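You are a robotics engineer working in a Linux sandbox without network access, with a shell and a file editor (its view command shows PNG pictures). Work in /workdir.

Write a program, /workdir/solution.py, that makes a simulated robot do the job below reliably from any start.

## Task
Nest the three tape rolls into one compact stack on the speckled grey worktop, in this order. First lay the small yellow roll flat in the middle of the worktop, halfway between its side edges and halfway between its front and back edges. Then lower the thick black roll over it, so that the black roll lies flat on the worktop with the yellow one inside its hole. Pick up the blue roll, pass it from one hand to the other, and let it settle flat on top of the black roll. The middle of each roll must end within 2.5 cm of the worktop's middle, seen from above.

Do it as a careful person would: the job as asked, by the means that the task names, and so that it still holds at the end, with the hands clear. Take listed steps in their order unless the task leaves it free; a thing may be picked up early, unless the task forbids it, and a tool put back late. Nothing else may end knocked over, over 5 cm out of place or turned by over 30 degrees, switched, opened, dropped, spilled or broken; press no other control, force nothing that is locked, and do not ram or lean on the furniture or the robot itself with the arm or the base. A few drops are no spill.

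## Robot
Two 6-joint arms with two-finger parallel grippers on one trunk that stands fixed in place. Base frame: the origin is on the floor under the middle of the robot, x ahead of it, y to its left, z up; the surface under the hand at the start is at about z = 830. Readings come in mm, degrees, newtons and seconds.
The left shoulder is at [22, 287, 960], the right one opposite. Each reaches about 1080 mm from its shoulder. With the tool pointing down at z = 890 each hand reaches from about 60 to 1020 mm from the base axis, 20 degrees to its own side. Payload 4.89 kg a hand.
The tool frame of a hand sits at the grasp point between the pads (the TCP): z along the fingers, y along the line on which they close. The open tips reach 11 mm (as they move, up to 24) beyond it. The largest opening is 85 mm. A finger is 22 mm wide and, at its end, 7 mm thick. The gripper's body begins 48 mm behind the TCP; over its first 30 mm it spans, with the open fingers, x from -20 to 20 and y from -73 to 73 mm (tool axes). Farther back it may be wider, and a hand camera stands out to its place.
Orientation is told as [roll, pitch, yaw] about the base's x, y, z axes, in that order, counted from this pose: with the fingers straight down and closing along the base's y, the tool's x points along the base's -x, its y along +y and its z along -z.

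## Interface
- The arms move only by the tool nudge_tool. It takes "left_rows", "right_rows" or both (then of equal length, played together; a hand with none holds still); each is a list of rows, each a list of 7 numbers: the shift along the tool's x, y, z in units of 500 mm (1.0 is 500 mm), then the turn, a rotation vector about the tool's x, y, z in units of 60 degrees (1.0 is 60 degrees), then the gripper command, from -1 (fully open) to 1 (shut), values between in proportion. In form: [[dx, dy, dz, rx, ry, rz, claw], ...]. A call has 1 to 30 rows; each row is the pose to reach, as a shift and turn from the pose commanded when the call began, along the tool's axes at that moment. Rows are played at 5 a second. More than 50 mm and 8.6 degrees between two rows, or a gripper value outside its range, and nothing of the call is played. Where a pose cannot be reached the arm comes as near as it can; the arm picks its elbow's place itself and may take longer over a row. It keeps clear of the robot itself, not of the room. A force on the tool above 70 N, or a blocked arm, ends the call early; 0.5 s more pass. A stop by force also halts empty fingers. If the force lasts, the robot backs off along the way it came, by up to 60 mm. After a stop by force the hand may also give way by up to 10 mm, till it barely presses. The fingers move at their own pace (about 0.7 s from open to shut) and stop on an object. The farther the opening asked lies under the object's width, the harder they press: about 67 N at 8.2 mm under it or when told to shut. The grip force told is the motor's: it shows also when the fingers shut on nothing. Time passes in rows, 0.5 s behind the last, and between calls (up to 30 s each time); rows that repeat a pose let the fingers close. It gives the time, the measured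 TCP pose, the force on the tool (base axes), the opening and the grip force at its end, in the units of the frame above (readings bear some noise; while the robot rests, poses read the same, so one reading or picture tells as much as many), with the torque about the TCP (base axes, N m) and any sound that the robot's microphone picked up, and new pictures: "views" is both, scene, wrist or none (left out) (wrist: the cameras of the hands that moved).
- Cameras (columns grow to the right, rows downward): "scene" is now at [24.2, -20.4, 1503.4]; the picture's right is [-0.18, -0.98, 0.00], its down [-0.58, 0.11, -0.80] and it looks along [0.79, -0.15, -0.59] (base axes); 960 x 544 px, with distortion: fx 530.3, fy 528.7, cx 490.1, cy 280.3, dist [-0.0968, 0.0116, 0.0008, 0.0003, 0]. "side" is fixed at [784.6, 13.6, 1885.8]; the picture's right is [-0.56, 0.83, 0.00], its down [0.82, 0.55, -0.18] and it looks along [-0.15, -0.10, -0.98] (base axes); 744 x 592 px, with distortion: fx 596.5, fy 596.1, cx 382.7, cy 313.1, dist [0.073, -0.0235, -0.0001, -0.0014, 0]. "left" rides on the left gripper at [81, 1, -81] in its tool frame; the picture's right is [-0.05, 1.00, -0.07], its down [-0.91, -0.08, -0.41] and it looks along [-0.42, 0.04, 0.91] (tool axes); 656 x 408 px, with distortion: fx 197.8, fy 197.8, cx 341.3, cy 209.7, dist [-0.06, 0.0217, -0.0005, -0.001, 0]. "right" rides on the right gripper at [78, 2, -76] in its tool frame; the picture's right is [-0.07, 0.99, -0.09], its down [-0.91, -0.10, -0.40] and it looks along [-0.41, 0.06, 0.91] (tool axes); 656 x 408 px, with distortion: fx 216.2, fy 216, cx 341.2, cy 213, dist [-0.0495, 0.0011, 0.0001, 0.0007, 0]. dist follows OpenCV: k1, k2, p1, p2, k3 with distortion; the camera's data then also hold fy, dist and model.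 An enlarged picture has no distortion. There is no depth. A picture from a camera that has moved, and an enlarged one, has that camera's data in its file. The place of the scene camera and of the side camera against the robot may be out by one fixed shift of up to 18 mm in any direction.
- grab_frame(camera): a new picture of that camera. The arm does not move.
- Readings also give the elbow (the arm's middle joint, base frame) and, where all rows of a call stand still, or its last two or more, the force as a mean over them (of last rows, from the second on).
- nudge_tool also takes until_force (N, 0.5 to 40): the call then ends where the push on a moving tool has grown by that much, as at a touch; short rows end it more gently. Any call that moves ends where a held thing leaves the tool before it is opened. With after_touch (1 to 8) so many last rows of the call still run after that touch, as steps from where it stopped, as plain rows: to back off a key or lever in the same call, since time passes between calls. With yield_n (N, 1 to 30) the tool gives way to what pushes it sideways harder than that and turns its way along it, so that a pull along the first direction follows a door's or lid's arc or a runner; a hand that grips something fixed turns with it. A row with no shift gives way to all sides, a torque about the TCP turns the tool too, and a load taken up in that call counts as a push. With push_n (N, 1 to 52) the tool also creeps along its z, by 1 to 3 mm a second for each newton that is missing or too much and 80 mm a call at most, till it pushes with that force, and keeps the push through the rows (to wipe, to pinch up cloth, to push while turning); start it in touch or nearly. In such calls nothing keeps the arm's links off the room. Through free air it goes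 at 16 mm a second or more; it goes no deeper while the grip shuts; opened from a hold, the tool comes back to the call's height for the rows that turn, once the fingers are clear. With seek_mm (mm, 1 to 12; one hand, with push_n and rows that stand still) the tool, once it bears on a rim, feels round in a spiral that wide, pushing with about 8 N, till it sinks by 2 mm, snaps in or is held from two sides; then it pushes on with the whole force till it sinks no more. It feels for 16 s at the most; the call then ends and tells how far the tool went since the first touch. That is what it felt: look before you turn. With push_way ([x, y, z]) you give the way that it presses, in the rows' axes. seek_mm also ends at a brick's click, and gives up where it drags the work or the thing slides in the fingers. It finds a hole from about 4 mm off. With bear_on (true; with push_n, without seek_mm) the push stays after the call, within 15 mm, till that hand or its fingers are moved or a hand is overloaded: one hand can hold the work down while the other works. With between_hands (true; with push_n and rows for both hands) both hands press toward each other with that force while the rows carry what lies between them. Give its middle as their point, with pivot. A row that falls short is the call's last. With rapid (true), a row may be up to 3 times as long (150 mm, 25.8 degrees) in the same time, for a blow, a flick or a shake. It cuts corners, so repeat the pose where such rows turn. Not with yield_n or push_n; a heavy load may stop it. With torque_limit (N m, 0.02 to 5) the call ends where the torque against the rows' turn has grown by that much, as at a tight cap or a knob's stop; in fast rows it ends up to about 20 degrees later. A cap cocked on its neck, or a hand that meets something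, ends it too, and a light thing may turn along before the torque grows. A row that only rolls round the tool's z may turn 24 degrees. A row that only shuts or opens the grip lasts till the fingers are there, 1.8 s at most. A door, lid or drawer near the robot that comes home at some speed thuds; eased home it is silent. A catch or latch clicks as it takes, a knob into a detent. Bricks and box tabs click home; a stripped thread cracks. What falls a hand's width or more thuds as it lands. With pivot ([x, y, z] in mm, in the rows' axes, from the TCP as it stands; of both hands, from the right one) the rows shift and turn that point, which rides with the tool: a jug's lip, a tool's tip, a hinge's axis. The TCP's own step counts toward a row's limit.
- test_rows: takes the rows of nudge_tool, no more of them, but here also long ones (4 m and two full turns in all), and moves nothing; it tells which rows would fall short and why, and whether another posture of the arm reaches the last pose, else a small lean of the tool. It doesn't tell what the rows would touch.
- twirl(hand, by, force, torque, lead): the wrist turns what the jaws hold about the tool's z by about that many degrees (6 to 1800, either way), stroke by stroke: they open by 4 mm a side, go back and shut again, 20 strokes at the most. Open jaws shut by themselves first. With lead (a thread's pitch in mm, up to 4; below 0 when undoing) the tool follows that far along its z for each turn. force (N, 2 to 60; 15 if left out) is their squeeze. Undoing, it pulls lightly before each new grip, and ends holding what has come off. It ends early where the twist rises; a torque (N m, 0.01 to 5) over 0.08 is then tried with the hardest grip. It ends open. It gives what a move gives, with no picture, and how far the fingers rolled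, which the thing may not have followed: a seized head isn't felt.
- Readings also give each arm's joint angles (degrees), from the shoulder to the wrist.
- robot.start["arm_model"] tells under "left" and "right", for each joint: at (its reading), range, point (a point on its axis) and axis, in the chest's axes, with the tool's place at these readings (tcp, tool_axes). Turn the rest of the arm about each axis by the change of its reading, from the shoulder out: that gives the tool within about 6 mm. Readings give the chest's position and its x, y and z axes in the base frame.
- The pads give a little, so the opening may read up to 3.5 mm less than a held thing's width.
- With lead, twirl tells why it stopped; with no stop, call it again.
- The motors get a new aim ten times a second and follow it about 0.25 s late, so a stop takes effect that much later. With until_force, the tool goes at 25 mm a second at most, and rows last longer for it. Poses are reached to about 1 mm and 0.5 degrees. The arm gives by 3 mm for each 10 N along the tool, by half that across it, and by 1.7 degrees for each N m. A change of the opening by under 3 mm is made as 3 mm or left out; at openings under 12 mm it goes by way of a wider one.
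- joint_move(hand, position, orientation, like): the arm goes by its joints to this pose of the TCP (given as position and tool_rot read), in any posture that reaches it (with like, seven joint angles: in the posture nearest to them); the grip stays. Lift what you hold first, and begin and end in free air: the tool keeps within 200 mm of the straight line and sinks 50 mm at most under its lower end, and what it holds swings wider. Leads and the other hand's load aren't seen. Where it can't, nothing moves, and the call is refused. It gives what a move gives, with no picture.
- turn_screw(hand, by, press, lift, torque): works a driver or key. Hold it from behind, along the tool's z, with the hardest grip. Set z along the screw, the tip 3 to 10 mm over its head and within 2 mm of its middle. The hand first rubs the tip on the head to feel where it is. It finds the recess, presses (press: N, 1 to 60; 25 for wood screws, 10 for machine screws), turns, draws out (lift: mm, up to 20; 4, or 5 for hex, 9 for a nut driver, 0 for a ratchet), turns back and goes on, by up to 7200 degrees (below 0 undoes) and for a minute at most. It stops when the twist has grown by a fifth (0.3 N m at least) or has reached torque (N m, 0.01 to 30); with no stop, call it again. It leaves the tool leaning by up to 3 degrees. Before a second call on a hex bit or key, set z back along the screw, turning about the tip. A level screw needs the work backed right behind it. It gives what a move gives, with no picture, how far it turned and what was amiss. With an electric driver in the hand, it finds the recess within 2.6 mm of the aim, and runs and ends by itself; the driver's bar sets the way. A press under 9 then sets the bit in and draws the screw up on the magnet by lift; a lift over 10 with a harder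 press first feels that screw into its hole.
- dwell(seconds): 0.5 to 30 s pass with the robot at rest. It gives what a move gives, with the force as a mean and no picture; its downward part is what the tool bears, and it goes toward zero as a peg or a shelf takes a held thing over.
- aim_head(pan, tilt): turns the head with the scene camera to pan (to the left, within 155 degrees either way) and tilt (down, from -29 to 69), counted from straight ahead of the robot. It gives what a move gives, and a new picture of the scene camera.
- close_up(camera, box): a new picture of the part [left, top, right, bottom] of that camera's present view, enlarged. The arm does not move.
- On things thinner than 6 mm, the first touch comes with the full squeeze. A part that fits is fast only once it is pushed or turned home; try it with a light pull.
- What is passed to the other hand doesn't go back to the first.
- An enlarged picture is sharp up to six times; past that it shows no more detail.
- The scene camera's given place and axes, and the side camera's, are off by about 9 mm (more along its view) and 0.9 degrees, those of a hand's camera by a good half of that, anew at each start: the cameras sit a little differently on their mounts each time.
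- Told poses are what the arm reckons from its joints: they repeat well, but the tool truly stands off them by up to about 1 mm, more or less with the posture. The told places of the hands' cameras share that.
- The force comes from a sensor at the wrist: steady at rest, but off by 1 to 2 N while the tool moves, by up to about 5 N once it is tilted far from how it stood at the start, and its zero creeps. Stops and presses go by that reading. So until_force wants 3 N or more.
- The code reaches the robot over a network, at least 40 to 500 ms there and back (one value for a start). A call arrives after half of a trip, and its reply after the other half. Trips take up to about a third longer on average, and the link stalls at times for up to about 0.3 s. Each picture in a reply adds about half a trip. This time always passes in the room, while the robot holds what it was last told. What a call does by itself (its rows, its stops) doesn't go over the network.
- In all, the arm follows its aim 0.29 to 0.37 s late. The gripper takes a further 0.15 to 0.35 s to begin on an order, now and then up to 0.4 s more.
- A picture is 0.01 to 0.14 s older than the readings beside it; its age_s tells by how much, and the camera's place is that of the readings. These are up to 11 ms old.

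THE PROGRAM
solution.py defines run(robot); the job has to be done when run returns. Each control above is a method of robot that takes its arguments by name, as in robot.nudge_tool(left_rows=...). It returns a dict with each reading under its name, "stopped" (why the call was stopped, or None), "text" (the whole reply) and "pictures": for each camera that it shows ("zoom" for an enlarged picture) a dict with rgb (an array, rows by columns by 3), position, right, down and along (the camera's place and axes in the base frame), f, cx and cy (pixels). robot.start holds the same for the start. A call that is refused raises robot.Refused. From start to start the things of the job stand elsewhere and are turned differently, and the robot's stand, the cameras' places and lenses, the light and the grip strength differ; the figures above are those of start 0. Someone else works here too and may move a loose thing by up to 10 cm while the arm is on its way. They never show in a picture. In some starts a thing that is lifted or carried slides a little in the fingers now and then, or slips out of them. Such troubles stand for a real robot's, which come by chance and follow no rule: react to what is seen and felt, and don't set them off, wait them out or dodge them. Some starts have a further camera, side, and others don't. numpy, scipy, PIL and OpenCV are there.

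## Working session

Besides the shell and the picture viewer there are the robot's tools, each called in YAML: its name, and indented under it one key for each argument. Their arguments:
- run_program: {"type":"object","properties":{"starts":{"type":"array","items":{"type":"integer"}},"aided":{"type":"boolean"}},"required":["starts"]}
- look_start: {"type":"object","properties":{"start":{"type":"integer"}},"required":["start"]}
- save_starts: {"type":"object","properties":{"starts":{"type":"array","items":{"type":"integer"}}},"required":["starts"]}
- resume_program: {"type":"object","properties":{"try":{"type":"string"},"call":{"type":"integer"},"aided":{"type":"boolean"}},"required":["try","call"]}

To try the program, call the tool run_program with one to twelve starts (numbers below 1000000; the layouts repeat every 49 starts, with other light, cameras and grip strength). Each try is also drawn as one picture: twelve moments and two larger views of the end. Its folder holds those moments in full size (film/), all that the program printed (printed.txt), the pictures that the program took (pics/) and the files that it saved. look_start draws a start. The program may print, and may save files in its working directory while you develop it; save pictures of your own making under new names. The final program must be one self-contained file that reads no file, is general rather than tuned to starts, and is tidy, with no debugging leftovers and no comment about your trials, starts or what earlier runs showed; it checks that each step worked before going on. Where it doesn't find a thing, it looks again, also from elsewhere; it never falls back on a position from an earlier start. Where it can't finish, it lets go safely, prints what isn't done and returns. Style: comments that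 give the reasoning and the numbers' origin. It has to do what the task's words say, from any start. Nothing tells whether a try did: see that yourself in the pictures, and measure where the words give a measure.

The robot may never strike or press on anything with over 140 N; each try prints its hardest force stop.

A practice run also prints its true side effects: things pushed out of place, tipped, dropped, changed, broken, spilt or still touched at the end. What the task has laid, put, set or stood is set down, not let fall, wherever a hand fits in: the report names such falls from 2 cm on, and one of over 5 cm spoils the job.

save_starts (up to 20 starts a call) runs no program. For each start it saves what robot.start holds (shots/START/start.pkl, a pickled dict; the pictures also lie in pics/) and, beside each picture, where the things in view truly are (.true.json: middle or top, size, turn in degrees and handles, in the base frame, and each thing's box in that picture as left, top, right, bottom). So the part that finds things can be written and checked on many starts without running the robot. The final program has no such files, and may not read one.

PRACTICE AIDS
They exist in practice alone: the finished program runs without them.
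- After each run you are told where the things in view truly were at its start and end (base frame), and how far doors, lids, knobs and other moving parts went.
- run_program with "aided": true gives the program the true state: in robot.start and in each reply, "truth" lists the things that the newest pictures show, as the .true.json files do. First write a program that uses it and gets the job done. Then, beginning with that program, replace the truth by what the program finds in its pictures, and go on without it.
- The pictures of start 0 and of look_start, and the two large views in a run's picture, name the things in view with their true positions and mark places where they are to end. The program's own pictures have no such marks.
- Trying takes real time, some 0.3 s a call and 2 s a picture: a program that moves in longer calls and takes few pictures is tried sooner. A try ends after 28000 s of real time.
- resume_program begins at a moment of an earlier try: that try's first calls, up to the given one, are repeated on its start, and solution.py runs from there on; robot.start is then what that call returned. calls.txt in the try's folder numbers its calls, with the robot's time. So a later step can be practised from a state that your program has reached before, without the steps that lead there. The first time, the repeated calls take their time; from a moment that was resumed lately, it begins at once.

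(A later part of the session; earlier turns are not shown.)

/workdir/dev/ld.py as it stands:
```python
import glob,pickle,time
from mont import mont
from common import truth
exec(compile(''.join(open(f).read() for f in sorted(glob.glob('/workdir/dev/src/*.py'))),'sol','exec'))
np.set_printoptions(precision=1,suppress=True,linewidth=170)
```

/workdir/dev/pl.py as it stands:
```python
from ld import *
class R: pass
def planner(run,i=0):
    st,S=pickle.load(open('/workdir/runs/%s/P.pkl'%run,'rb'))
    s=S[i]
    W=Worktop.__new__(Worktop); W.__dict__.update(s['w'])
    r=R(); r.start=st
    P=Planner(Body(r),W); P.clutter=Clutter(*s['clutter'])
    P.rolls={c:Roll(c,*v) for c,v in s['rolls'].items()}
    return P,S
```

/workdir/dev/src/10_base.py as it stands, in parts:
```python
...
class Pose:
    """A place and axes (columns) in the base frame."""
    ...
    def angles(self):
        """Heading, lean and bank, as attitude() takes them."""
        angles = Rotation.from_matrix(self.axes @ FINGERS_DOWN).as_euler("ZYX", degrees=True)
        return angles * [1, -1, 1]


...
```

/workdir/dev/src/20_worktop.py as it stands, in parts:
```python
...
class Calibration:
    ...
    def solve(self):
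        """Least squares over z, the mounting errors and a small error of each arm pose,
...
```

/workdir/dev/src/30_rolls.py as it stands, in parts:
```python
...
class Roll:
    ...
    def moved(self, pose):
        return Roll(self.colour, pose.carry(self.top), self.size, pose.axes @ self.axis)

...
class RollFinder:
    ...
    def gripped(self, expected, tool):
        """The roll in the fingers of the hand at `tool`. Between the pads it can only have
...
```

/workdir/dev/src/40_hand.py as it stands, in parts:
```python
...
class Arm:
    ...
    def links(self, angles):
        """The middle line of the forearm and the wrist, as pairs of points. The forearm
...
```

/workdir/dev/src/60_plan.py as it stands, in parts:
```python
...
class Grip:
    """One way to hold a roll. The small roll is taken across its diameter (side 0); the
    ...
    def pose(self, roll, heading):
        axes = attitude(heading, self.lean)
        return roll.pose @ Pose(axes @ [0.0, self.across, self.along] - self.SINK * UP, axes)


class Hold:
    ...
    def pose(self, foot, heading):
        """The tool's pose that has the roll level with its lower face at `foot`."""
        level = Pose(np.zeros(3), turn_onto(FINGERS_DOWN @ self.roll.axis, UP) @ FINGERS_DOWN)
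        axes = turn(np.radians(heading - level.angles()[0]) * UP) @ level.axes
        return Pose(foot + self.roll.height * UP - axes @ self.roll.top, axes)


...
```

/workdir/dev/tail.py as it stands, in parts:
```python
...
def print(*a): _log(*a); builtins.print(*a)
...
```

View /workdir/runs/012_start20/film.png

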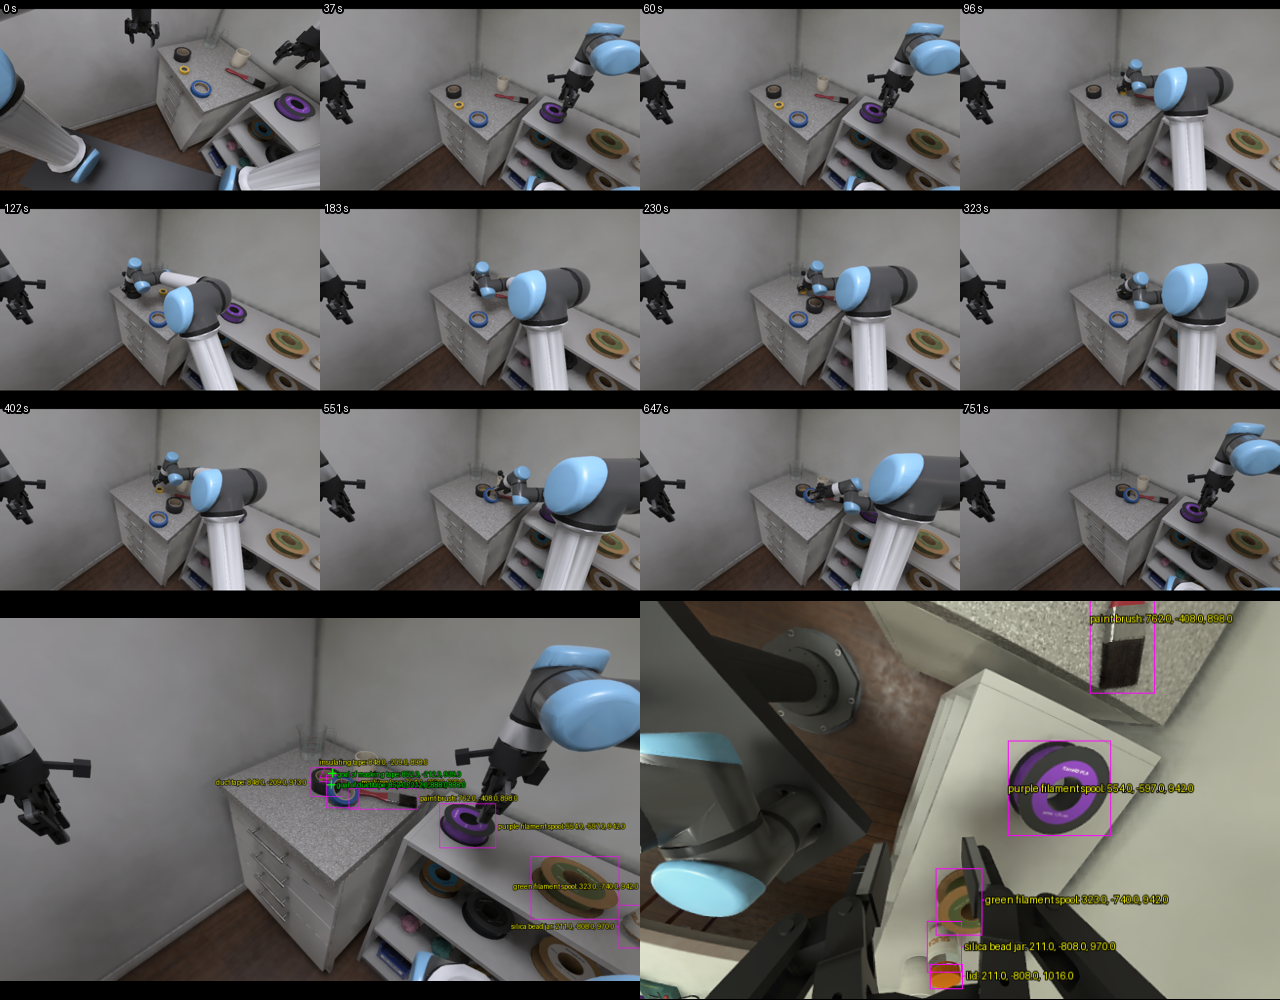

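```bash
cd /workdir/dev; cat > t19.py <<'E'
from pl import *
P,S=planner('012_start20',-1)
r=P.rolls['blue']; r=r.moved(Pose([6,-1.5,-4.2],np.eye(3)))
g=Grip(r,-1,30,21); p=g.pose(r,80.); arm=P.body.arms['right']; a=arm.solve(p)
print(p.angles(),arm.links(a)-[0,0,P.worktop.z],S[-1]['T']['purple filament spool'],P.worktop.z)
E
python3 t19.py; cat > brief.sh <<'E'
grep -E "DROP|setback|askew|shut|done|STOP|gripped.*None|flat scene.*\] t" $1 | grep -v "askew scene yellow q0.[0-3].* None" | sed -E 's/ \[[0-9. ]+\] true/ true/; s/ [0-9.]+s$//; s/STOP stopped in row.*the force on.*/touch/; s/ \[[-0-9., ]+\] \[[-0-9., ]+\]$//; s/  +/ /g; s/\.0([],])/\1/g' | cut -c1-130
E
bash brief.sh ../runs/012_start20/log.txt | sed -n 4,42p; echo; bash brief.sh ../runs/012_start24/log.txt | grep -A14 "DROP blue 28"
```

```text
[102.7  44.5 -36.4] [[[ 259.7 -462.3  444.3]
  [ 485.5 -518.4  128.9]]

 [[ 480.7 -537.9  128.9]
  [ 516.1 -395.2  128.9]]

 [[ 516.1 -395.2  128.9]
  [ 603.5 -416.9  172.3]]] {'name': 'purple filament spool', 'centre': [553.0, -594.0, 942.0], 'size': [144.0, 144.0, 45.0], 'yaw': -45.0, 'tilt': 0, 'foot_top_z': [919.0, 964.0]} 888.5823153740486
 #50 shut right yellow gap 63.1 exp 63.1
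 #63 touch
 #79 shut right black gap 22.3 exp 22.8
DROP black 20 #90
setback: the black roll has slipped from the fingers
 #97 flat scene black q0.44 None true [849, -211, 926] t14
 #97 askew scene black q0.96 [ 848.1 -211.2 926. ] t13.8 true [849, -211, 926] t14 ERR [-0.9 -0.2 -0. ] -0.2
 #97 flat scene yellow q0.38 None true [856, -237, 898] t0
 #97 askew scene yellow q0.49 None true [856, -237, 898] t0
 #97 flat scene yellow q0.38 None true [856, -237, 898] t0
 #97 askew scene yellow q0.49 None true [856, -237, 898] t0
 #110 shut right black gap 20.8 exp 23.2
 #121 touch
 #136 shut right yellow gap 61.9 exp 63.2
 #149 touch
 #164 shut right black gap 20.4 exp 22.8
DROP black 51 #175
setback: the black roll has slipped from the fingers
 #182 flat scene black q0.53 None true [812, -220, 925] t13
 #182 askew scene black q0.96 [ 812.5 -221. 924.4] t13.3 true [812, -220, 925] t13 ERR [ 0.5 -1. -0.6] 0.3
 #182 flat scene yellow q0.41 None true [860, -202, 898] t0
 #182 askew scene yellow q0.46 None true [860, -202, 898] t0
 #182 flat scene yellow q0.41 None true [860, -202, 898] t0
 #182 askew scene yellow q0.46 None true [860, -202, 898] t0
 #197 shut right black gap 21.6 exp 23.2
DROP black 63 #208
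setback: the black roll has slipped from the fingers
 #215 flat scene black q0.51 None true [820, -217, 925] t12
 #215 askew scene black q0.96 [ 819.5 -217. 924.1] t12.4 true [820, -217, 925] t12 ERR [-0.5 -0. -0.9] 0.4
 #227 shut right black gap 20.8 exp 23.2
 #244 touch
 #260 shut right yellow gap 63.1 exp 63.2
 #271 touch
 #287 shut right black gap 20.4 exp 22.9
 #304 touch
 #317 shut left blue gap 21.1 exp 22.0
 #334 shut right blue gap 21.1 exp 22.7
DROP blue 104 #347
setback: the blue roll has slipped from the fingers

DROP blue 28 #192
 #210 touch
 #214 flat scene yellow q0.00 None true [899, -33, 924] t0
 #214 flat scene yellow q0.00 None true [899, -33, 924] t0
 #227 shut right blue gap 18.9 exp 21.5
 #240 touch
 #256 shut right black gap 22.1 exp 23.0
 #269 touch
 #282 shut right yellow gap 65.9 exp 66.5
 #293 touch
 #306 shut right black gap 22.5 exp 23.1
DROP black 57 #317
setback: the black roll has slipped from the fingers
 #324 flat scene black q0.46 None true [854, -106, 952] t13
 #324 askew scene black q0.96 [ 856.8 -106.7 949.6] t13.2 true [854, -106, 952] t13 ERR [ 2.8 -0.7 -2.4] 0.2
```

```bash
cd /workdir/runs; sh_() { sed -E 's/ \[[0-9. ]+\] true/ true/; s/ [0-9.]+s$//; s/: the force on the tool changed.*now l.? / /; s/  +/ /g; s/\.0([],])/\1/g' | cut -c1-150; }; grep -A22 "DROP black 29" 012_start21/log.txt | sh_; grep -A12 "DROP black 81" 012_start21/log.txt | sh_; grep -A8 "DROP blue 28" 012_start24/log.txt | sh_;  grep -A6 "DROP blue 34" 012_start18/log.txt | sh_
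```

```text
DROP black 29 #85
 laying right [ 839.3 -145.8 979.9] [19. 35. 0.2]
 #92 gripped right black q0.94 [ 862.7 -191.3 966.3] t12.1 true [863, -192, 966] t12 ERR [-0.3 0.7 0.3] 0.1
 laying right [ 846.8 -142.9 1002.6] [19. 22.9 2.3]
 #96 gripped right black q0.89 [ 860.3 -190.8 988. ] t0.1 true [860, -192, 988] t0 ERR [0.3 1.2 0. ] 0.1
 #100 STOP stopped in row 8 (right hand) [-0.3, 0.3, -0.2] [-0.7, -0.9, -1.8]
 #105 gripped right black q0.89 [ 861.1 -190.1 987.8] t0.2 true [861, -191, 988] t0 ERR [ 0.1 0.9 -0.2] 0.2
 #110 STOP stopped in row 8 (right hand) [0, 0.4, -0.4] [-0.4, -0.6, -0.5]
 #115 gripped right black q0.89 [ 860.9 -190.7 987. ] t0.2 true [861, -191, 987] t0 ERR [-0.1 0.3 -0. ] 0.2
 #117 STOP stopped in row 8 (right hand) [-0.1, 0.2, -0.5] [-0.4, -1.1, -1.4]
 #122 gripped right black q0.88 [ 860.9 -190.4 987. ] t0.2 true [861, -191, 987] t0 ERR [-0.1 0.6 0. ] 0.2
 #124 STOP stopped in row 8 (right hand) [0, 0.2, -0.2] [-0.3, -0.9, -1]
setback: the black roll does not come down flat
 laying right [ 924.7 -31.4 1002.6] [46.4 22.2 1. ]
 #130 gripped right black q0.88 [960.3 -66.9 988.5] t0.1 true [960, -68, 989] t0 ERR [ 0.3 1.1 -0.5] 0.1
 #136 STOP stopped in row 10 (right hand): the force on the tool changed by as much as was asked; the commanded pose now [-0.4, -0.2, -0.9] [-0.9, -1.
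 #141 confirm scene blue q1.00 [ 603.5 -260.8 941.5] t0.0 true [603, -261, 942] t0 ERR [ 0.5 0.2 -0.5] 0.0
 #141 confirm scene black q1.00 [953.7 -62.5 953.8] t0.0 true [954, -63, 954] t0 ERR [-0.3 0.5 -0.2] 0.0
 #141 confirm scene yellow q1.00 [ 878.9 -193.8 937.9] t0.0 true [879, -194, 938] t0 ERR [-0.1 0.2 -0.1] 0.0
 picking left yellow 3.9 side 0 lean 40 depth 15 head -40
 picking right yellow 20.2 side 0 lean 45 depth 15 head 18
 #144 confirm left yellow q0.99 [ 879. -194.1 937.9] t0.0 true [879, -194, 938] t0 ERR [ 0. -0.1 -0.1] 0.0
 #151 confirm left yellow q0.99 [ 879.1 -194.1 937.9] t0.0 true [879, -194, 938] t0 ERR [ 0.1 -0.1 -0.1] 0.0
DROP black 81 #300
 laying right [ 839.2 -146.6 980.7] [19. 25.3 -0. ]
 #307 gripped right black q0.90 [ 864.3 -192. 966.1] t11.0 true [864, -193, 966] t11 ERR [0.3 1. 0.1] 0.0
 laying right [ 843.3 -142.6 1003.9] [19. 14.5 -0.7]
 #311 gripped right black q0.89 [ 857.7 -192.3 985.3] t0.5 true [858, -193, 985] t0 ERR [-0.3 0.7 0.3] 0.5
 #315 STOP stopped in row 8 (right hand) [0.2, 0, -0.6] [0.2, -0.5, -0.8]
 #320 gripped right black q0.87 [ 857.5 -192.2 987.3] t0.7 true [858, -193, 987] t1 ERR [-0.5 0.8 0.3] -0.3
 #322 STOP stopped in row 8 (right hand) [0, 0.1, -0.7] [-0.5, -0.5, -0.9]
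 #327 gripped right black q0.89 [ 857.7 -191.4 986.9] t0.4 true [858, -192, 987] t0 ERR [-0.3 0.6 -0.1] 0.4
 #329 STOP stopped in row 8 (right hand) [0.1, 0.1, -0.5] [0.2, -0.1, -0.7]
 #334 gripped right black q0.90 [ 859.1 -191.6 987.2] t0.2 true [859, -192, 987] t0 ERR [0.1 0.4 0.2] 0.2
 #339 STOP stopped in row 8 (right hand) [0, 0.1, -0.2] [0.3, -0.4, -0.4]
setback: the black roll does not come down flat
DROP blue 28 #192
 laying right [906.4 -93.7 994.4] [27.1 24.9 -0.1]
 #199 gripped right blue q0.93 [889. -48.5 978.3] t0.7 true [889, -48, 978] t1 ERR [ 0. -0.5 0.3] -0.3
 laying right [ 907.5 -93.7 1008. ] [27.1 25.6 0.5]
 #203 gripped right blue q0.93 [885.3 -51.1 984.7] t6.4 true [885, -51, 984] t6 ERR [ 0.3 -0.1 0.7] 0.4
 laying right [ 911.8 -92.4 1008.6] [27.1 30.5 3.9]
 #207 gripped right blue q0.96 [890.8 -48.2 991.2] t0.7 true [890, -48, 991] t0 ERR [ 0.8 -0.2 0.2] 0.7
 #210 STOP stopped in row 10 (right hand): the force on the tool changed by as much as was asked; the commanded pose now [0.2, -1.2, 0.5] [0.5, 0.1, 1
 #214 confirm scene blue q0.99 [889.8 -47.3 977.2] t0.0 true [890, -47, 977] t0 ERR [-0.2 -0.3 0.2] 0.0
DROP blue 34 #191
 laying right [ 852.9 -120.6 901.8] [20.8 28.8 1.2]
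 #198 gripped right blue q0.96 [ 873.5 -159.3 882.7] t0.8 true [873, -159, 884] t0 ERR [ 0.5 -0.3 -1.3] 0.8
 laying right [ 854.1 -118.4 915.4] [20.8 29.3 0.3]
 #202 gripped right blue q0.99 [ 875.2 -157.8 896.8] t0.5 true [875, -158, 898] t1 ERR [ 0.2 0.2 -1.2] -0.5
 #205 STOP stopped in row 9 (right hand) [0.3, 0.5, 0.2] [-1.5, 0.5, -0.5]
 #209 confirm scene blue q1.00 [ 874.1 -157.6 882.5] t0.0 true [874, -157, 883] t0 ERR [ 0.1 -0.6 -0.5] 0.0
```

```bash
cd /workdir/dev && wc -l src/* && cat build.sh && cat src/10_base.py src/40_hand.py src/50_body.py
```

```text
  192 src/10_base.py
  137 src/20_worktop.py
  147 src/25_worktop.py
  253 src/30_rolls.py
  113 src/40_hand.py
  105 src/50_body.py
  295 src/60_plan.py
  524 src/70_job.py
 1766 total
#!/bin/bash
cd /workdir/dev
if [ "$1" = dev ]; then cat src/*.py tail.py $2 > ../solution.py; else cat src/*.py > ../solution.py; fi
python3 -c "import ast;ast.parse(open('/workdir/solution.py').read())"
import copy
import itertools

import cv2
import numpy as np
from scipy import ndimage
from scipy.optimize import least_squares
from scipy.spatial import cKDTree
from scipy.spatial.transform import Rotation

HANDS = ("left", "right")
# The sign of a heading that points from that arm toward the robot's middle.
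INWARD = {"left": -1.0, "right": 1.0}
UP = np.array([0.0, 0.0, 1.0])


class Setback(Exception):
    """A step did not work out; the job looks again and goes on from what it sees."""


def other(hand):
    return "left" if hand == "right" else "right"


# ------------------------------------------------------------------ geometry

def unit(v):
    return v / np.maximum(np.linalg.norm(v, axis=-1, keepdims=True), 1e-9)


def turn(vector):
    """The rotation matrix of a rotation vector (radians)."""
    return cv2.Rodrigues(np.asarray(vector, float))[0]


def turn_vector(matrix):
    return Rotation.from_matrix(matrix).as_rotvec()


def turn_onto(a, b):
    """The smallest rotation that takes the unit vector a to the unit vector b."""
    axis = np.cross(a, b)
    return turn(unit(axis) * np.arctan2(np.linalg.norm(axis), a @ b))


def wrap(degrees):
    return (degrees + 180.0) % 360.0 - 180.0


def bearing(v):
    return float(np.degrees(np.arctan2(v[1], v[0])))


def toward(degrees):
    """The level unit vector(s) with that bearing."""
    a = np.radians(degrees)
    return np.stack([np.cos(a), np.sin(a), np.zeros_like(a)], -1)


def apart(a, b):
    """Distance as seen from above."""
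    return float(np.linalg.norm(a[:2] - b[:2]))


def at_height(point, z):
    return np.array([point[0], point[1], z], float)


# Fingers straight down, the camera (on the tool's +x) on the side of the base's +x.
FINGERS_DOWN = np.diag([1.0, -1.0, -1.0])


def attitude(heading, lean, bank=0.0):
    """Tool axes with the camera toward `heading` and the fingers tipped that way by
    `lean`. Without bank the jaws close along a level line, so the pads stay upright."""
    angles = [heading, -lean, bank]
    return Rotation.from_euler("ZYX", angles, degrees=True).as_matrix() @ FINGERS_DOWN


class Pose:
    """A place and axes (columns) in the base frame."""

    def __init__(self, place, axes):
        self.place, self.axes = np.array(place, float), np.array(axes, float)

    def __matmul__(self, inner):
        return Pose(self.carry(inner.place), self.axes @ inner.axes)

    def inverse(self):
        return Pose(-self.axes.T @ self.place, self.axes.T)

    def carry(self, points):
        return np.asarray(points) @ self.axes.T + self.place

    def shifted(self, shift):
        return Pose(self.place + shift, self.axes)

    def angles(self):
        """Heading, lean and bank, as attitude() takes them."""
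        angles = Rotation.from_matrix(self.axes @ FINGERS_DOWN).as_euler("ZYX", degrees=True)
        return angles * [1, -1, 1]


def tool_pose(readings, hand):
    turned = Rotation.from_euler("xyz", readings[hand + "_tool_rot"], degrees=True)
    return Pose(readings[hand + "_position"], turned.as_matrix() @ np.diag([-1.0, 1.0, -1.0]))


# ------------------------------------------------------------------- cameras

class View:
    """One picture with its camera. All measuring is done on enlarged pictures, which
    have no distortion; that of a plain picture only serves to aim the enlargement."""

    def __init__(self, camera, picture):
        self.camera = camera
        self.rgb = picture["rgb"]
        self.size = np.array(self.rgb.shape[1::-1])
        axes = np.column_stack([picture["right"], picture["down"], picture["along"]])
        self.told = Pose(picture["position"], Rotation.from_matrix(axes).as_matrix())
        self.pose = self.told
        self.focal = np.array([picture["f"], picture.get("fy") or picture["f"]])
        # The data count from the picture's corner, OpenCV from the first pixel's middle.
        self.middle = np.array([picture["cx"], picture["cy"]]) - 0.5
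        self.radial = (0.0, 0.0) if picture.get("dist") is None else picture["dist"][:2]
        # 1 where the room shows, 0 where the robot itself may be in the way.
        self.open = np.ones(self.rgb.shape[:2], np.uint8)

    def corrected(self, error):
        """This view with the camera's mounting error (3 in mm, 3 in radians) applied."""
        view = copy.copy(self)
        view.pose = self.told @ Pose(error[:3], turn(error[3:]))
        return view

    def project(self, points):
        local = (np.asarray(points) - self.pose.place) @ self.pose.axes
        xy = local[..., :2] / np.maximum(local[..., 2:], 1.0)
        # The lens polynomial holds only inside the picture, so it is not followed beyond.
        r2 = np.minimum((xy ** 2).sum(-1, keepdims=True), 3.0)
        return xy * (1 + r2 * (self.radial[0] + r2 * self.radial[1])) * self.focal + self.middle

    def rays(self, pixels):
        xy = (np.asarray(pixels, float) - self.middle) / self.focal
        return np.concatenate([xy, np.ones_like(xy[..., :1])], -1) @ self.pose.axes.T

    def on_level(self, pixels, z):
        rays = self.rays(pixels)
        return self.pose.place + rays * (z - self.pose.place[2]) / rays[..., 2:]

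    def pixel_size(self, point):
        """Millimetres that one pixel spans at that point."""
        return float((point - self.pose.place) @ self.pose.axes[:, 2] / self.focal[0])

    def outline(self, points):
        """The convex outline of a body in the picture, or None if it is behind the lens."""
        points = points[(points - self.pose.place) @ self.pose.axes[:, 2] > 3.0]
        if len(points) < 3:
            return None
        return cv2.convexHull(np.clip(self.project(points), -3e4, 3e4).round().astype(np.int32))

    def without(self, bodies):
        """This view with the given convex bodies (point sets) ruled out."""
        view = copy.copy(self)
        view.open = self.open.copy()
        for outline in map(self.outline, bodies):
            if outline is not None:
                cv2.fillConvexPoly(view.open, outline, 0)
        return view

    def sees(self, pixels):
        return sample(self.open.astype(np.float32), pixels, cv2.BORDER_CONSTANT) > 0.99

    def log_grey(self):
        return np.log(self.rgb.astype(np.float32).mean(2) + 10.0)


def sample(image, pixels, border=cv2.BORDER_REPLICATE):
    """The image's values at an array (1 or 2 dimensions) of pixel positions."""
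    grid = np.clip(pixels, -3e4, 3e4).astype(np.float32).reshape(-1, pixels.shape[-2], 2)
    values = cv2.remap(image, grid, None, cv2.INTER_LINEAR, borderMode=border)
    return values.reshape(pixels.shape[:-1] + image.shape[2:])


def blur(image, sigma):
    return cv2.GaussianBlur(image, (0, 0), sigma)


def peak_offset(before, peak, after):
    """Where the parabola through three evenly spaced values has its top."""
    return np.clip(0.5 * (before - after) / np.minimum(before - 2 * peak + after, -1e-9), -1, 1)


# ------------------------------------------------------- the hands and the arms

FULL_OPENING = 85.0
FINGER_HALF_WIDTH = 11.0


def finger_advance(gap):
    """How far the tips stand out beyond their place when fully open. They ride on links
    57 mm long, which gives the told 11 mm (open) to 24 mm (shut) beyond the TCP."""
    return np.sqrt(57.1 ** 2 - (min(gap, FULL_OPENING) / 2 - 4.9) ** 2) - 43.0


def tip_length(gap):
    return 10.5 + finger_advance(gap)


def box(xs, ys, zs):
    return np.array(list(itertools.product(xs, ys, zs)), float)


def hand_bodies(gap, lens=None):
    """The hand as convex bodies in its tool frame: the told sizes, filled in from pictures
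    of the gripper. With `lens` (the camera's place) the camera is among them."""
    y, z = gap / 2, finger_advance(gap)
    shut = 1 - gap / FULL_OPENING
    pad = box((-FINGER_HALF_WIDTH, FINGER_HALF_WIDTH), (y, y + 7.5), (z - 27, z + 10.5))
    linkage = np.vstack([box((-9, 9), (y + 1, y + 11), (z - 26, z - 9)),
                         box((-14, 14), (y + 2, y + 31), (z - 45, z - 33)),
                         box((-14, 14), (69 - 7 * shut,), (24 * shut - 94, 24 * shut - 81)),
                         box((-20, 20), (7, 20), (-84, -70))])
    circle = toward(np.arange(0.0, 360.0, 30.0)) * 45.0
    bodies = [pad, linkage, pad * [1, -1, 1], linkage * [1, -1, 1],
              box((-18, 18), (-38, 38), (-90, -62)),
              np.vstack([circle - 88 * UP, circle - 300 * UP]),
              box((-63, -35), (-21, 21), (-117, -71))]
    if lens is not None:
        bodies += [box((-14, 22), (-15, 15), (-28, 8)) + lens,
                   np.vstack([box((40,), (-6, 6), (-122, -104)),
                              box((0,), (-6, 6), (-20, -4)) + lens])]
    return bodies


def skin(bodies):
    """Points about 6 mm apart along all edges and diagonals of the bodies."""
    lines = [np.linspace(a, b, int(np.linalg.norm(a - b) / 6) + 2)
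             for body in bodies for a, b in itertools.combinations(body, 2)]
    points = np.vstack(bodies + lines)
    # Far up the wrist nothing comes close, so fewer points do.
    cell = np.where(points[:, 2:] > -30, 3.0, np.where(points[:, 2:] > -125, 8.0, 25.0))
    _, first = np.unique(np.c_[np.round(points / cell), cell], axis=0, return_index=True)
    return points[first]


class Arm:
    """Kinematics of one arm, to tell beforehand what it can reach and where its links go."""

    ELBOW, WRIST_BEND = 2, 4
    LINK_RADIUS = 55.0
    # The working posture: elbow up as at the start, the camera rolled round to the top.
    READY = (10.0, 30.0, 70.0, 120.0, 80.0, 130.0)

    def __init__(self, start, hand):
        model = start["arm_model"][hand]
        chest = Pose(start["chest position"], np.array(start["chest axes"]).T)
        self.joints = [i for i, axis in enumerate(model["axis"]) if np.any(axis)]
        self.at, self.range, points, axes = (
            np.array(model[key], float)[self.joints] for key in ("at", "range", "point", "axis"))
        self.points, self.axes = chest.carry(points), unit(axes @ chest.axes.T)
        self.tool = chest @ Pose(model["tcp"], np.array(model["tool_axes"]).T)
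        self.shoulder = self.points[0]

    def forward(self, angles):
        """The tool's pose, and a point and the axis of each joint."""
        chain, points, axes = Pose(np.zeros(3), np.eye(3)), [], []
        for point, axis, angle in zip(self.points, self.axes, np.radians(angles - self.at)):
            points.append(chain.carry(point))
            axes.append(chain.axes @ axis)
            turned = turn(axis * angle)
            chain = chain @ Pose(point - turned @ point, turned)
        return chain @ self.tool, np.array(points), np.array(axes)

    def solve(self, pose, least_bend=14.0):
        """Joint angles for a pose in the working posture, or None if the elbow would be
        bent by less than `least_bend` or a joint would come near its end. A bend of 14
        degrees leaves 6 mm of reach, which is what the arm's model may be off by."""
        angles = np.array(self.READY)
        for _ in range(30):
            tool, points, axes = self.forward(angles)
            # A radian counts as 200 mm, about the hand's length.
            error = np.r_[pose.place - tool.place, 200 * turn_vector(pose.axes @ tool.axes.T)]
            if np.linalg.norm(error) < 0.5:
                break
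            jacobian = np.r_[np.cross(axes, tool.place - points).T, 200 * axes.T]
            step = np.degrees(np.linalg.solve(jacobian.T @ jacobian + 25 * np.eye(6),
                                              jacobian.T @ error))
            angles += step * min(1.0, 25 / np.abs(step).max())
            angles[self.ELBOW] = max(angles[self.ELBOW], 4.0)
        else:
            return None
        in_range = np.all((angles > self.range[:, 0] + 3) & (angles < self.range[:, 1] - 3))
        # The wrist is singular where its middle joint reads 0 or 180.
        wrist_bent = 25 < abs(angles[self.WRIST_BEND]) < 155
        return angles if in_range and wrist_bent and angles[self.ELBOW] >= least_bend else None

    def links(self, angles):
        """The middle line of the forearm and the wrist, as pairs of points. The forearm
        runs in the elbow's plane, and the wrist's housings stand out 20 mm past it."""
        tool, points, _ = self.forward(angles)
        elbow, wrist, bend, flange = points[self.ELBOW:]
        stub = wrist + 20 * unit(wrist - bend)
        return np.array([(elbow, wrist), (stub, bend), (bend, flange - 100 * tool.axes[:, 2])])


def poses_along(hand, stations, stride, eased=False):
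    """Poses from the first station through the others, at most `stride` mm and 7.5 degrees
    apart (a row may turn by 8.6). Eased, they set off and arrive in shorter steps."""
    rows = np.array([np.r_[pose.place, pose.angles()] for pose in stations])
    # Headings are counted so that the camera swings round by the robot's middle, which
    # keeps the wrist's last joint off its end.
    rows[:, 3] = 120 * INWARD[hand] + wrap(rows[:, 3] - 120 * INWARD[hand])
    legs = np.diff(rows, axis=0)
    steps = np.maximum(np.linalg.norm(legs[:, :3], axis=1) / stride,
                       (np.hypot(legs[:, 3], legs[:, 4]) + np.abs(legs[:, 5])) / 7.5)
    marks = np.r_[0.0, np.cumsum(steps + 1e-6)]
    count = int(np.ceil(marks[-1])) + (2 if eased else 0)
    pace = np.ones(count)
    if eased:
        pace = np.minimum(1.0, (np.minimum(np.arange(count), np.arange(count)[::-1]) + 1) / 3)
    reached = np.cumsum(pace) / pace.sum() * marks[-1]
    rows = np.column_stack([np.interp(reached, marks, column) for column in rows.T])
    return [Pose(row[:3], attitude(*row[3:])) for row in rows]


class Body:
    """The robot's controls, in terms of poses in the base frame."""

    def __init__(self, robot):
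        self.robot = robot
        self.readings = robot.start
        self.arms = {hand: Arm(robot.start, hand) for hand in HANDS}
        self.opening = {hand: FULL_OPENING for hand in HANDS}
        self.plain = {camera: View(camera, robot.start["pictures"][camera])
                      for camera in HANDS + ("scene",)}
        self.mounts = {hand: self.tool(hand).inverse() @ self.plain[hand].told for hand in HANDS}
        self.skins = {}

    def tool(self, hand):
        return tool_pose(self.readings, hand)

    def gap(self, hand):
        return self.readings[hand + "_finger_gap"]

    def skin(self, hand, gap):
        """Points on the hand in its tool frame, at that opening."""
        key = hand, round(gap)
        if key not in self.skins:
            self.skins[key] = skin(hand_bodies(round(gap), self.mounts[hand].place))
        return self.skins[key]

    def shapes(self, camera):
        """The convex bodies of the robot that can get into that camera's view."""
        ball = 1.15 * Arm.LINK_RADIUS * unit(box(*[(-1, 0, 1)] * 3))
        bodies = []
        for hand, arm in self.arms.items():
            lens = None if hand == camera else self.mounts[hand].place
            bodies += map(self.tool(hand).carry, hand_bodies(self.gap(hand), lens))
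            if hand != camera:
                angles = np.array(self.readings[hand + "_joint angles"])[arm.joints]
                bodies += [np.vstack([a + ball, b + ball]) for a, b in arm.links(angles)]
        return bodies

    def play(self, paths, **options):
        """Take the hands through their lists of poses; gives the reason of a stop, if any."""
        count = max(len(poses) for poses in paths.values())
        # 22 rows turn by under 180 degrees, so each row's rotation vector is unambiguous.
        for chunk in np.array_split(np.arange(count), int(np.ceil(count / 22))):
            rows = {}
            for hand, poses in paths.items():
                here, claw = self.tool(hand).inverse(), 1 - 2 * self.opening[hand] / FULL_OPENING
                steps = [here @ poses[min(i, len(poses) - 1)] for i in chunk]
                rows[hand + "_rows"] = [
                    np.r_[step.place / 500, np.degrees(turn_vector(step.axes)) / 60, claw].tolist()
                    for step in steps]
            self.readings = self.robot.nudge_tool(**rows, **options)
            if self.readings["stopped"]:
                return self.readings["stopped"]
        return None

    def settle(self):
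        self.readings = self.robot.dwell(seconds=0.5)

    def set_opening(self, hand, opening):
        """Open or shut the fingers on the spot; 4 rows cover their delay and their way."""
        self.opening[hand] = float(np.clip(opening, 0.0, FULL_OPENING))
        self.play({hand: [self.tool(hand)] * 4})

    def aim_head(self, pan, tilt):
        self.readings = self.robot.aim_head(pan=pan, tilt=tilt)
        self.plain["scene"] = View("scene", self.readings["pictures"]["scene"])

    def close_up(self, camera, points=None):
        """An enlarged picture that takes in the points. Without points, of the middle of
        the view, where a hand's camera looks out past the fingers."""
        plain = self.plain[camera]
        if camera in HANDS:
            # A picture is a little older than its readings, so the arm must be at rest.
            self.settle()
            plain.pose = self.tool(camera) @ self.mounts[camera]
        if points is None:
            low, high = plain.size * [0.17, 0.02], plain.size * [0.83, 0.69]
        else:
            pixels = plain.project(points)
            low = np.clip(pixels.min(0), 0, plain.size - 60)
            high = np.clip(pixels.max(0), low + 60, plain.size)
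        reply = self.robot.close_up(camera=camera, box=[int(v) for v in (*low, *high)])
        return View(camera, reply["pictures"]["zoom"])
```

```bash
cd /workdir/dev && cat src/60_plan.py
```

```text
# ------------------------------------------------------------------ planning

class Grip:
    """One way to hold a roll. The small roll is taken across its diameter (side 0); the
    others are wider than the jaws and are pinched by the wall on one side (1 or -1).
    Much of the worktop is out of an upright hand's reach, so the fingers lean away from
    the shoulder. They lean about the line on which they close: the pads stay on the wall."""

    SINK = 6.0   # the pads' patch of contact is centred about this far below the rim

    def __init__(self, roll, side, lean, depth):
        self.side, self.lean, self.depth = side, lean, depth
        sin, cos = abs(np.sin(np.radians(lean))), np.cos(np.radians(lean))
        if side:
            # The flat inner pad bridges a chord of the hole, so the wall seems thicker.
            width = 2 * FINGER_HALF_WIDTH
            chord = (width + max(depth - width * sin, 0.0) * sin) / cos
            self.gap = roll.radius - np.sqrt(max(roll.hole ** 2 - chord ** 2 / 4, 0.0))
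        else:
            self.gap = 2 * roll.radius
        self.opening = min(self.gap + 22.0, FULL_OPENING)
        # The full squeeze comes at 8.2 mm under the width.
        self.closing = 0.0 if side else self.gap - 14.0
        self.across = side * (roll.radius - self.gap / 2)
        # `depth` is how far below the rim the tip's lower (rounded) corner ends up.
        self.along = (depth - self.SINK - 10.0 * sin) / cos - tip_length(self.gap)

    def pose(self, roll, heading):
        axes = attitude(heading, self.lean)
        return roll.pose @ Pose(axes @ [0.0, self.across, self.along] - self.SINK * UP, axes)


class Hold:
    """A roll in a hand: where it sits in the tool frame, and the opening it was taken at."""

    def __init__(self, roll, tool, gap):
        self.roll, self.gap = roll.moved(tool.inverse()), gap

    def pose(self, foot, heading):
        """The tool's pose that has the roll level with its lower face at `foot`."""
        level = Pose(np.zeros(3), turn_onto(FINGERS_DOWN @ self.roll.axis, UP) @ FINGERS_DOWN)
        axes = turn(np.radians(heading - level.angles()[0]) * UP) @ level.axes
        return Pose(foot + self.roll.height * UP - axes @ self.roll.top, axes)


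def cheapest(options):
    """The option with the least cost (its first entry), or None."""
    return min(filter(None, options), key=lambda option: option[0], default=None)


class Planner:
    """Chooses grips, poses and ways that are in reach and keep clear of everything."""

    TOUCHING = 100.0                       # the cost of a pose that would touch something
    LEANS = range(10, 51, 5)               # past 50 the finger's linkage meets the rim
    SWINGS = (3, 12, 25, 40, 55, 70, 90)   # headings, inward of the line from the shoulder
    HOVER = 45.0                           # how far above a grip or a lay-down a hand waits
    PASSING_LEAN = 40.0                    # keeps the linkages of two hands 13 mm apart
    PASSING_HEIGHT = 45.0                  # of the roll's lower face as it changes hands

    def __init__(self, body, worktop):
        self.body, self.worktop = body, worktop
        self.rolls = {}      # by colour: where each roll last lay
        self.holds = {}      # by hand
        self.clutter = None

    def lying(self):
        held = [hold.roll.colour for hold in self.holds.values()]
        return [roll for roll in self.rolls.values() if roll.colour not in held]

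    def held(self, hand):
        return self.holds[hand].roll.moved(self.body.tool(hand))

    def release(self, hand, level=None):
        """Note that the hand holds its roll no more. Till it is seen again, the roll is
        taken to lie straight below, at that level or else on the worktop."""
        roll = self.held(hand)
        self.rolls[roll.colour] = roll.lying(at_height(roll.middle, level or self.worktop.z))
        return self.holds.pop(hand)

    def crowding(self, points, but=None):
        """What it costs to have these points where they are: 0 with room to spare, up to 10
        as a gap closes, TOUCHING once it has. The roll of colour `but` doesn't count."""
        gaps = [(roll.distances(points).min(), 15.0) for roll in self.lying() if roll.colour != but]
        gaps.append((points[:, 2].min() - self.worktop.z, 2.0))
        # The room's walls rise just behind the far edges.
        gaps.append((50.0 - self.worktop.beyond(points).max(), 40.0))
        if self.clutter is not None:
            gaps += zip(self.clutter.distances(points), (15.0, 45.0))
        return sum(self.TOUCHING if gap < 0.5 else 10.0 * max(1 - gap / wanted, 0.0) ** 2
                   for gap, wanted in gaps)

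    def strain(self, hand, poses, least_bend=14.0):
        """What these poses cost the arm, or None if it can't safely take one of them."""
        arm, cost = self.body.arms[hand], 0.0
        for pose in poses:
            angles = arm.solve(pose, least_bend)
            if angles is None:
                return None
            wrist = arm.links(angles)[1:].reshape(-1, 3)
            # The wrist stays over the height of a roll, or of a thing on a shelf alongside,
            # and it doesn't stand out far past the edges that have walls behind them.
            overhang = self.worktop.beyond(wrist).max() + arm.LINK_RADIUS
            if wrist[:, 2].min() - arm.LINK_RADIUS < self.worktop.z + 70.0 or overhang > 55.0:
                return None
            cost = max(cost, (max(35.0 - angles[arm.ELBOW], 0.0) / 12) ** 2
                       + (max(overhang - 15.0, 0.0) / 12) ** 2)
        return cost

    def best_pose(self, hand, poses, points, colour):
        """(cost, pose, index) of the least crowded pose that the arm can take and rise from."""
        costs = [self.crowding(pose.carry(points), colour) + 0.1 * i / len(poses)
                 for i, pose in enumerate(poses)]
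        best = None
        for i in np.argsort(costs):
            if costs[i] >= (best[0] if best else self.TOUCHING):
                break
            strain = self.strain(hand, [poses[i].shifted(self.HOVER * UP), poses[i]])
            if strain is not None:
                best = cheapest([best, (costs[i] + strain, poses[i], i)])
        return best

    def headings(self, hand, point):
        straight = bearing(point - self.body.arms[hand].shoulder)
        return [straight + INWARD[hand] * swing for swing in self.SWINGS]

    def swept(self, hand, shut, opened):
        """Points on the hand both shut on a roll and opened round it."""
        return np.vstack([self.body.skin(hand, shut), self.body.skin(hand, opened)])

    def grips(self, roll, leans):
        # The tips end 4 mm short of the roll's lower face; in the black roll's hole they
        # end 7 mm short of the yellow roll that will be under them.
        depth = roll.height - 4.0
        if roll.colour == "black":
            depth = roll.height - self.rolls["yellow"].height - 7.0
        sides = (0,) if 2 * roll.radius < FULL_OPENING - 8.0 else (1, -1)
        return [Grip(roll, side, lean, depth) for side in sides for lean in leans]

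    def laying(self, hand, hold, foot):
        """(cost, pose, index) for laying what is held down at `foot`, or None."""
        poses = [hold.pose(foot, heading) for heading in self.headings(hand, foot)]
        points = self.swept(hand, hold.gap, min(hold.gap + 18.0, FULL_OPENING))
        return self.best_pose(hand, poses, points, hold.roll.colour)

    def laying_cost(self, hand, roll, grip, foot):
        """What it will cost to lay the roll at `foot` with that grip, or None. A roll may
        swing by some degrees in the fingers, so a grip that then still does is worth more."""
        def laying(swing):
            tool = grip.pose(roll, 0.0) @ Pose(np.zeros(3), turn([0.0, np.radians(swing), 0.0]))
            return self.laying(hand, Hold(roll, tool, grip.gap), foot)

        lay = laying(0.0)
        return lay and lay[0] + 2.0 * sum(laying(swing) is None for swing in (-9.0, 9.0))

    def picking(self, hand, roll, foot=None, liked_lean=25.0):
        """(cost, hand, grip, heading) of the best way for that hand to pick the roll up
        such that it can then lay it down at `foot`, or None."""
        leans, headings = self.LEANS, self.headings(hand, roll.top)
        if roll.tilt > 5.0:
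            leans, headings = range(-45, 46, 15), np.arange(0.0, 360.0, 20.0)
        best = None
        for grip in sorted(self.grips(roll, leans), key=lambda g: abs(g.lean - liked_lean)):
            cost = ((grip.lean - liked_lean) / 12) ** 2
            if best and cost >= best[0]:
                break
            poses = [grip.pose(roll, heading) for heading in headings]
            pick = self.best_pose(hand, poses, self.swept(hand, grip.gap, grip.opening),
                                  roll.colour)
            lay = pick and (0.0 if foot is None else self.laying_cost(hand, roll, grip, foot))
            if lay is not None:
                best = cheapest([best, (cost + pick[0] + lay, hand, grip, headings[pick[2]])])
        return best

    def draggings(self, hand, roll):
        """(cost, hand, pose, shift) for each way to draw a roll nearer with the tips of the
        shut fingers. Hooked behind its near wall they reach 20 mm farther than a grip;
        bearing on top of that wall, where they rely on friction, another 25."""
        points, corner = self.body.skin(hand, 0.0), [-FINGER_HALF_WIDTH, 0.0, tip_length(0.0)]
        attitudes = [attitude(heading, lean) for lean in (40.0, 45.0, 50.0)
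                     for heading in self.headings(hand, roll.top)]
        for swerve in (0.0, -25.0, 25.0, -50.0, 50.0):
            way = toward(bearing(self.body.arms[hand].shoulder - roll.top) + swerve)
            shift = 75.0 * way
            if self.worktop.inside(roll.top + shift) < roll.radius:
                continue
            hooked = roll.top + max(roll.hole - 18.0, 0.0) * way - 11.0 * UP
            on_top = roll.top + (roll.hole + roll.radius) / 2 * way
            for doubt, spot in ((0.0, hooked), (15.0, on_top)):
                poses = [Pose(spot - axes @ corner, axes) for axes in attitudes]
                best = self.best_pose(hand, poses, points, roll.colour)
                if best:
                    moving = np.vstack([roll.skin() + 3.0 * UP, best[1].carry(points)])
                    cost = max(self.crowding(moving + part * shift, roll.colour)
                               for part in (0.25, 0.5, 0.75, 1.0))
                    if cost < self.TOUCHING:
                        yield cost + best[0] + doubt + abs(swerve) / 25, hand, best[1], shift

    def takings(self, taker, roll, foot):
        """(cost, grip) for each grip with which the taking hand can lay the roll at `foot`."""
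        options = []
        for grip in self.grips(roll, range(30, 51, 5)):
            lay = self.laying_cost(taker, roll, grip, foot)
            if lay is not None:
                options.append((lay + ((grip.lean - self.PASSING_LEAN) / 12) ** 2, grip))
        return options

    def free_spots(self, roll, near, margin):
        """Feet on the worktop, nearest first, where the roll has that much room all round
        and leaves the middle free for the stack and a finger beside it."""
        steps = np.arange(-400.0, 401.0, 25.0)
        feet = self.worktop.middle + box(steps, steps, (0.0,))
        feet = feet[self.worktop.inside(feet) > roll.radius + margin]
        stack = self.rolls["black"].radius + 25.0
        for foot in sorted(feet, key=lambda foot: apart(foot, near)):
            disc = np.vstack([foot + 10.0 * UP + radius * toward(np.arange(0.0, 360.0, 10.0))
                              for radius in np.linspace(10.0, roll.radius + margin, 6)])
            if (apart(foot, self.worktop.middle) > stack + roll.radius
                    and self.crowding(disc, roll.colour) < self.TOUCHING):
                yield foot

    def meeting(self, giver, foot):
        """The giving hand's pose for passing its roll on, and the taking hand's grip and
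        heading. The hands pinch opposite walls and lean apart, like the blades of a
        propeller. The roll stays level and low over bare worktop, in case it slips."""
        taker, hold = other(giver), self.holds[giver]
        model = hold.roll.lying(np.zeros(3))
        giving_hand = cKDTree(hold.pose(np.zeros(3), 0.0).carry(
            self.swept(giver, hold.gap, hold.gap + 18.0)))
        options = []
        for cost, grip in self.takings(taker, model, foot):
            points = self.swept(taker, grip.gap, grip.opening)
            for spread in (140.0, 160.0, 180.0, 200.0):
                pose = grip.pose(model, INWARD[taker] * spread)
                room = giving_hand.query(pose.carry(points))[0].min()
                if room > 10.0:
                    options.append((cost + (max(16.0 - room, 0.0) / 4) ** 2, grip, spread))
        options.sort(key=lambda option: option[0])
        for margin in (45.0, 10.0):
            spots = itertools.islice(self.free_spots(model, self.held(giver).top, margin), 40)
            for (_, grip, spread), spot, skew in itertools.product(
                    options[:4], spots, (0.0, -20.0, 20.0)):
                spot = spot + self.PASSING_HEIGHT * UP
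                heading = INWARD[taker] * spread / 2 + skew
                giving = hold.pose(spot, INWARD[giver] * spread / 2 + skew)
                taking = grip.pose(model.lying(spot), heading)
                if all(self.can_back_off(hand, pose)
                       for hand, pose in ((giver, giving), (taker, taking))):
                    return giving, grip, heading
        raise Setback("there is no room to pass the blue roll over")

    def can_back_off(self, hand, pose):
        poses = [pose, pose.shifted(-100.0 * pose.axes[:, 2])]
        return (self.crowding(pose.carry(self.body.skin(hand, 45.0))) < 3.0
                and self.strain(hand, poses, 25.0) is not None)

    def outline(self, hand):
        """Points on the hand and on what it holds, in the tool frame."""
        if hand in self.holds:
            hold = self.holds[hand]
            return np.vstack([self.body.skin(hand, hold.gap), hold.roll.skin()])
        return self.swept(hand, self.body.gap(hand), self.body.opening[hand])

    def route(self, hand, goal):
        """Stations from the hand's pose to the goal: straight, round or over things. A load
        is kept low and over the worktop, so that a slip does no harm."""
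        start, points, loaded = self.body.tool(hand), self.outline(hand), hand in self.holds
        level = max(start.place[2], goal.place[2])
        straight = poses_along(hand, [start, goal], 5.0)
        halfway = straight[(len(straight) - 1) // 2]
        sideways = unit(np.cross(UP, goal.place - start.place))
        ways = [(0.0, [start, goal])]
        for rise, swerve in itertools.product((0, 15, 30, 60, 100, 150), (0, -60, 60, -120, 120)):
            stations = [Pose(at_height(pose.place, level + rise), pose.axes)
                        for pose in (start, halfway.shifted(swerve * sideways), goal)]
            if not (loaded and swerve and self.worktop.inside(stations[1].place) < 90.0):
                effort = 0.5 + abs(swerve) / 60 + rise / (8 if loaded else 60)
                ways.append((effort, [start, *stations, goal]))
        # Near its ends a way can't be roomier than they are.
        ends = max(self.crowding(pose.carry(points)) for pose in (start, goal))
        best = None
        for effort, stations in sorted(ways, key=lambda way: way[0]):
            if best and effort >= best[0]:
                break
            worst = max(self.crowding(pose.carry(points))
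                        for pose in poses_along(hand, stations, 10.0))
            cost = effort + 2 * max(worst - ends, 0.0)
            if (worst < max(self.TOUCHING, ends + 10.0) and not (best and cost >= best[0])
                    and self.strain(hand, poses_along(hand, stations, 40.0), 6.0) is not None):
                best = cost, stations
        if best is None:
            raise Setback("the %s hand has no free way to %s" % (hand, goal.place.round()))
        return best[1]
```

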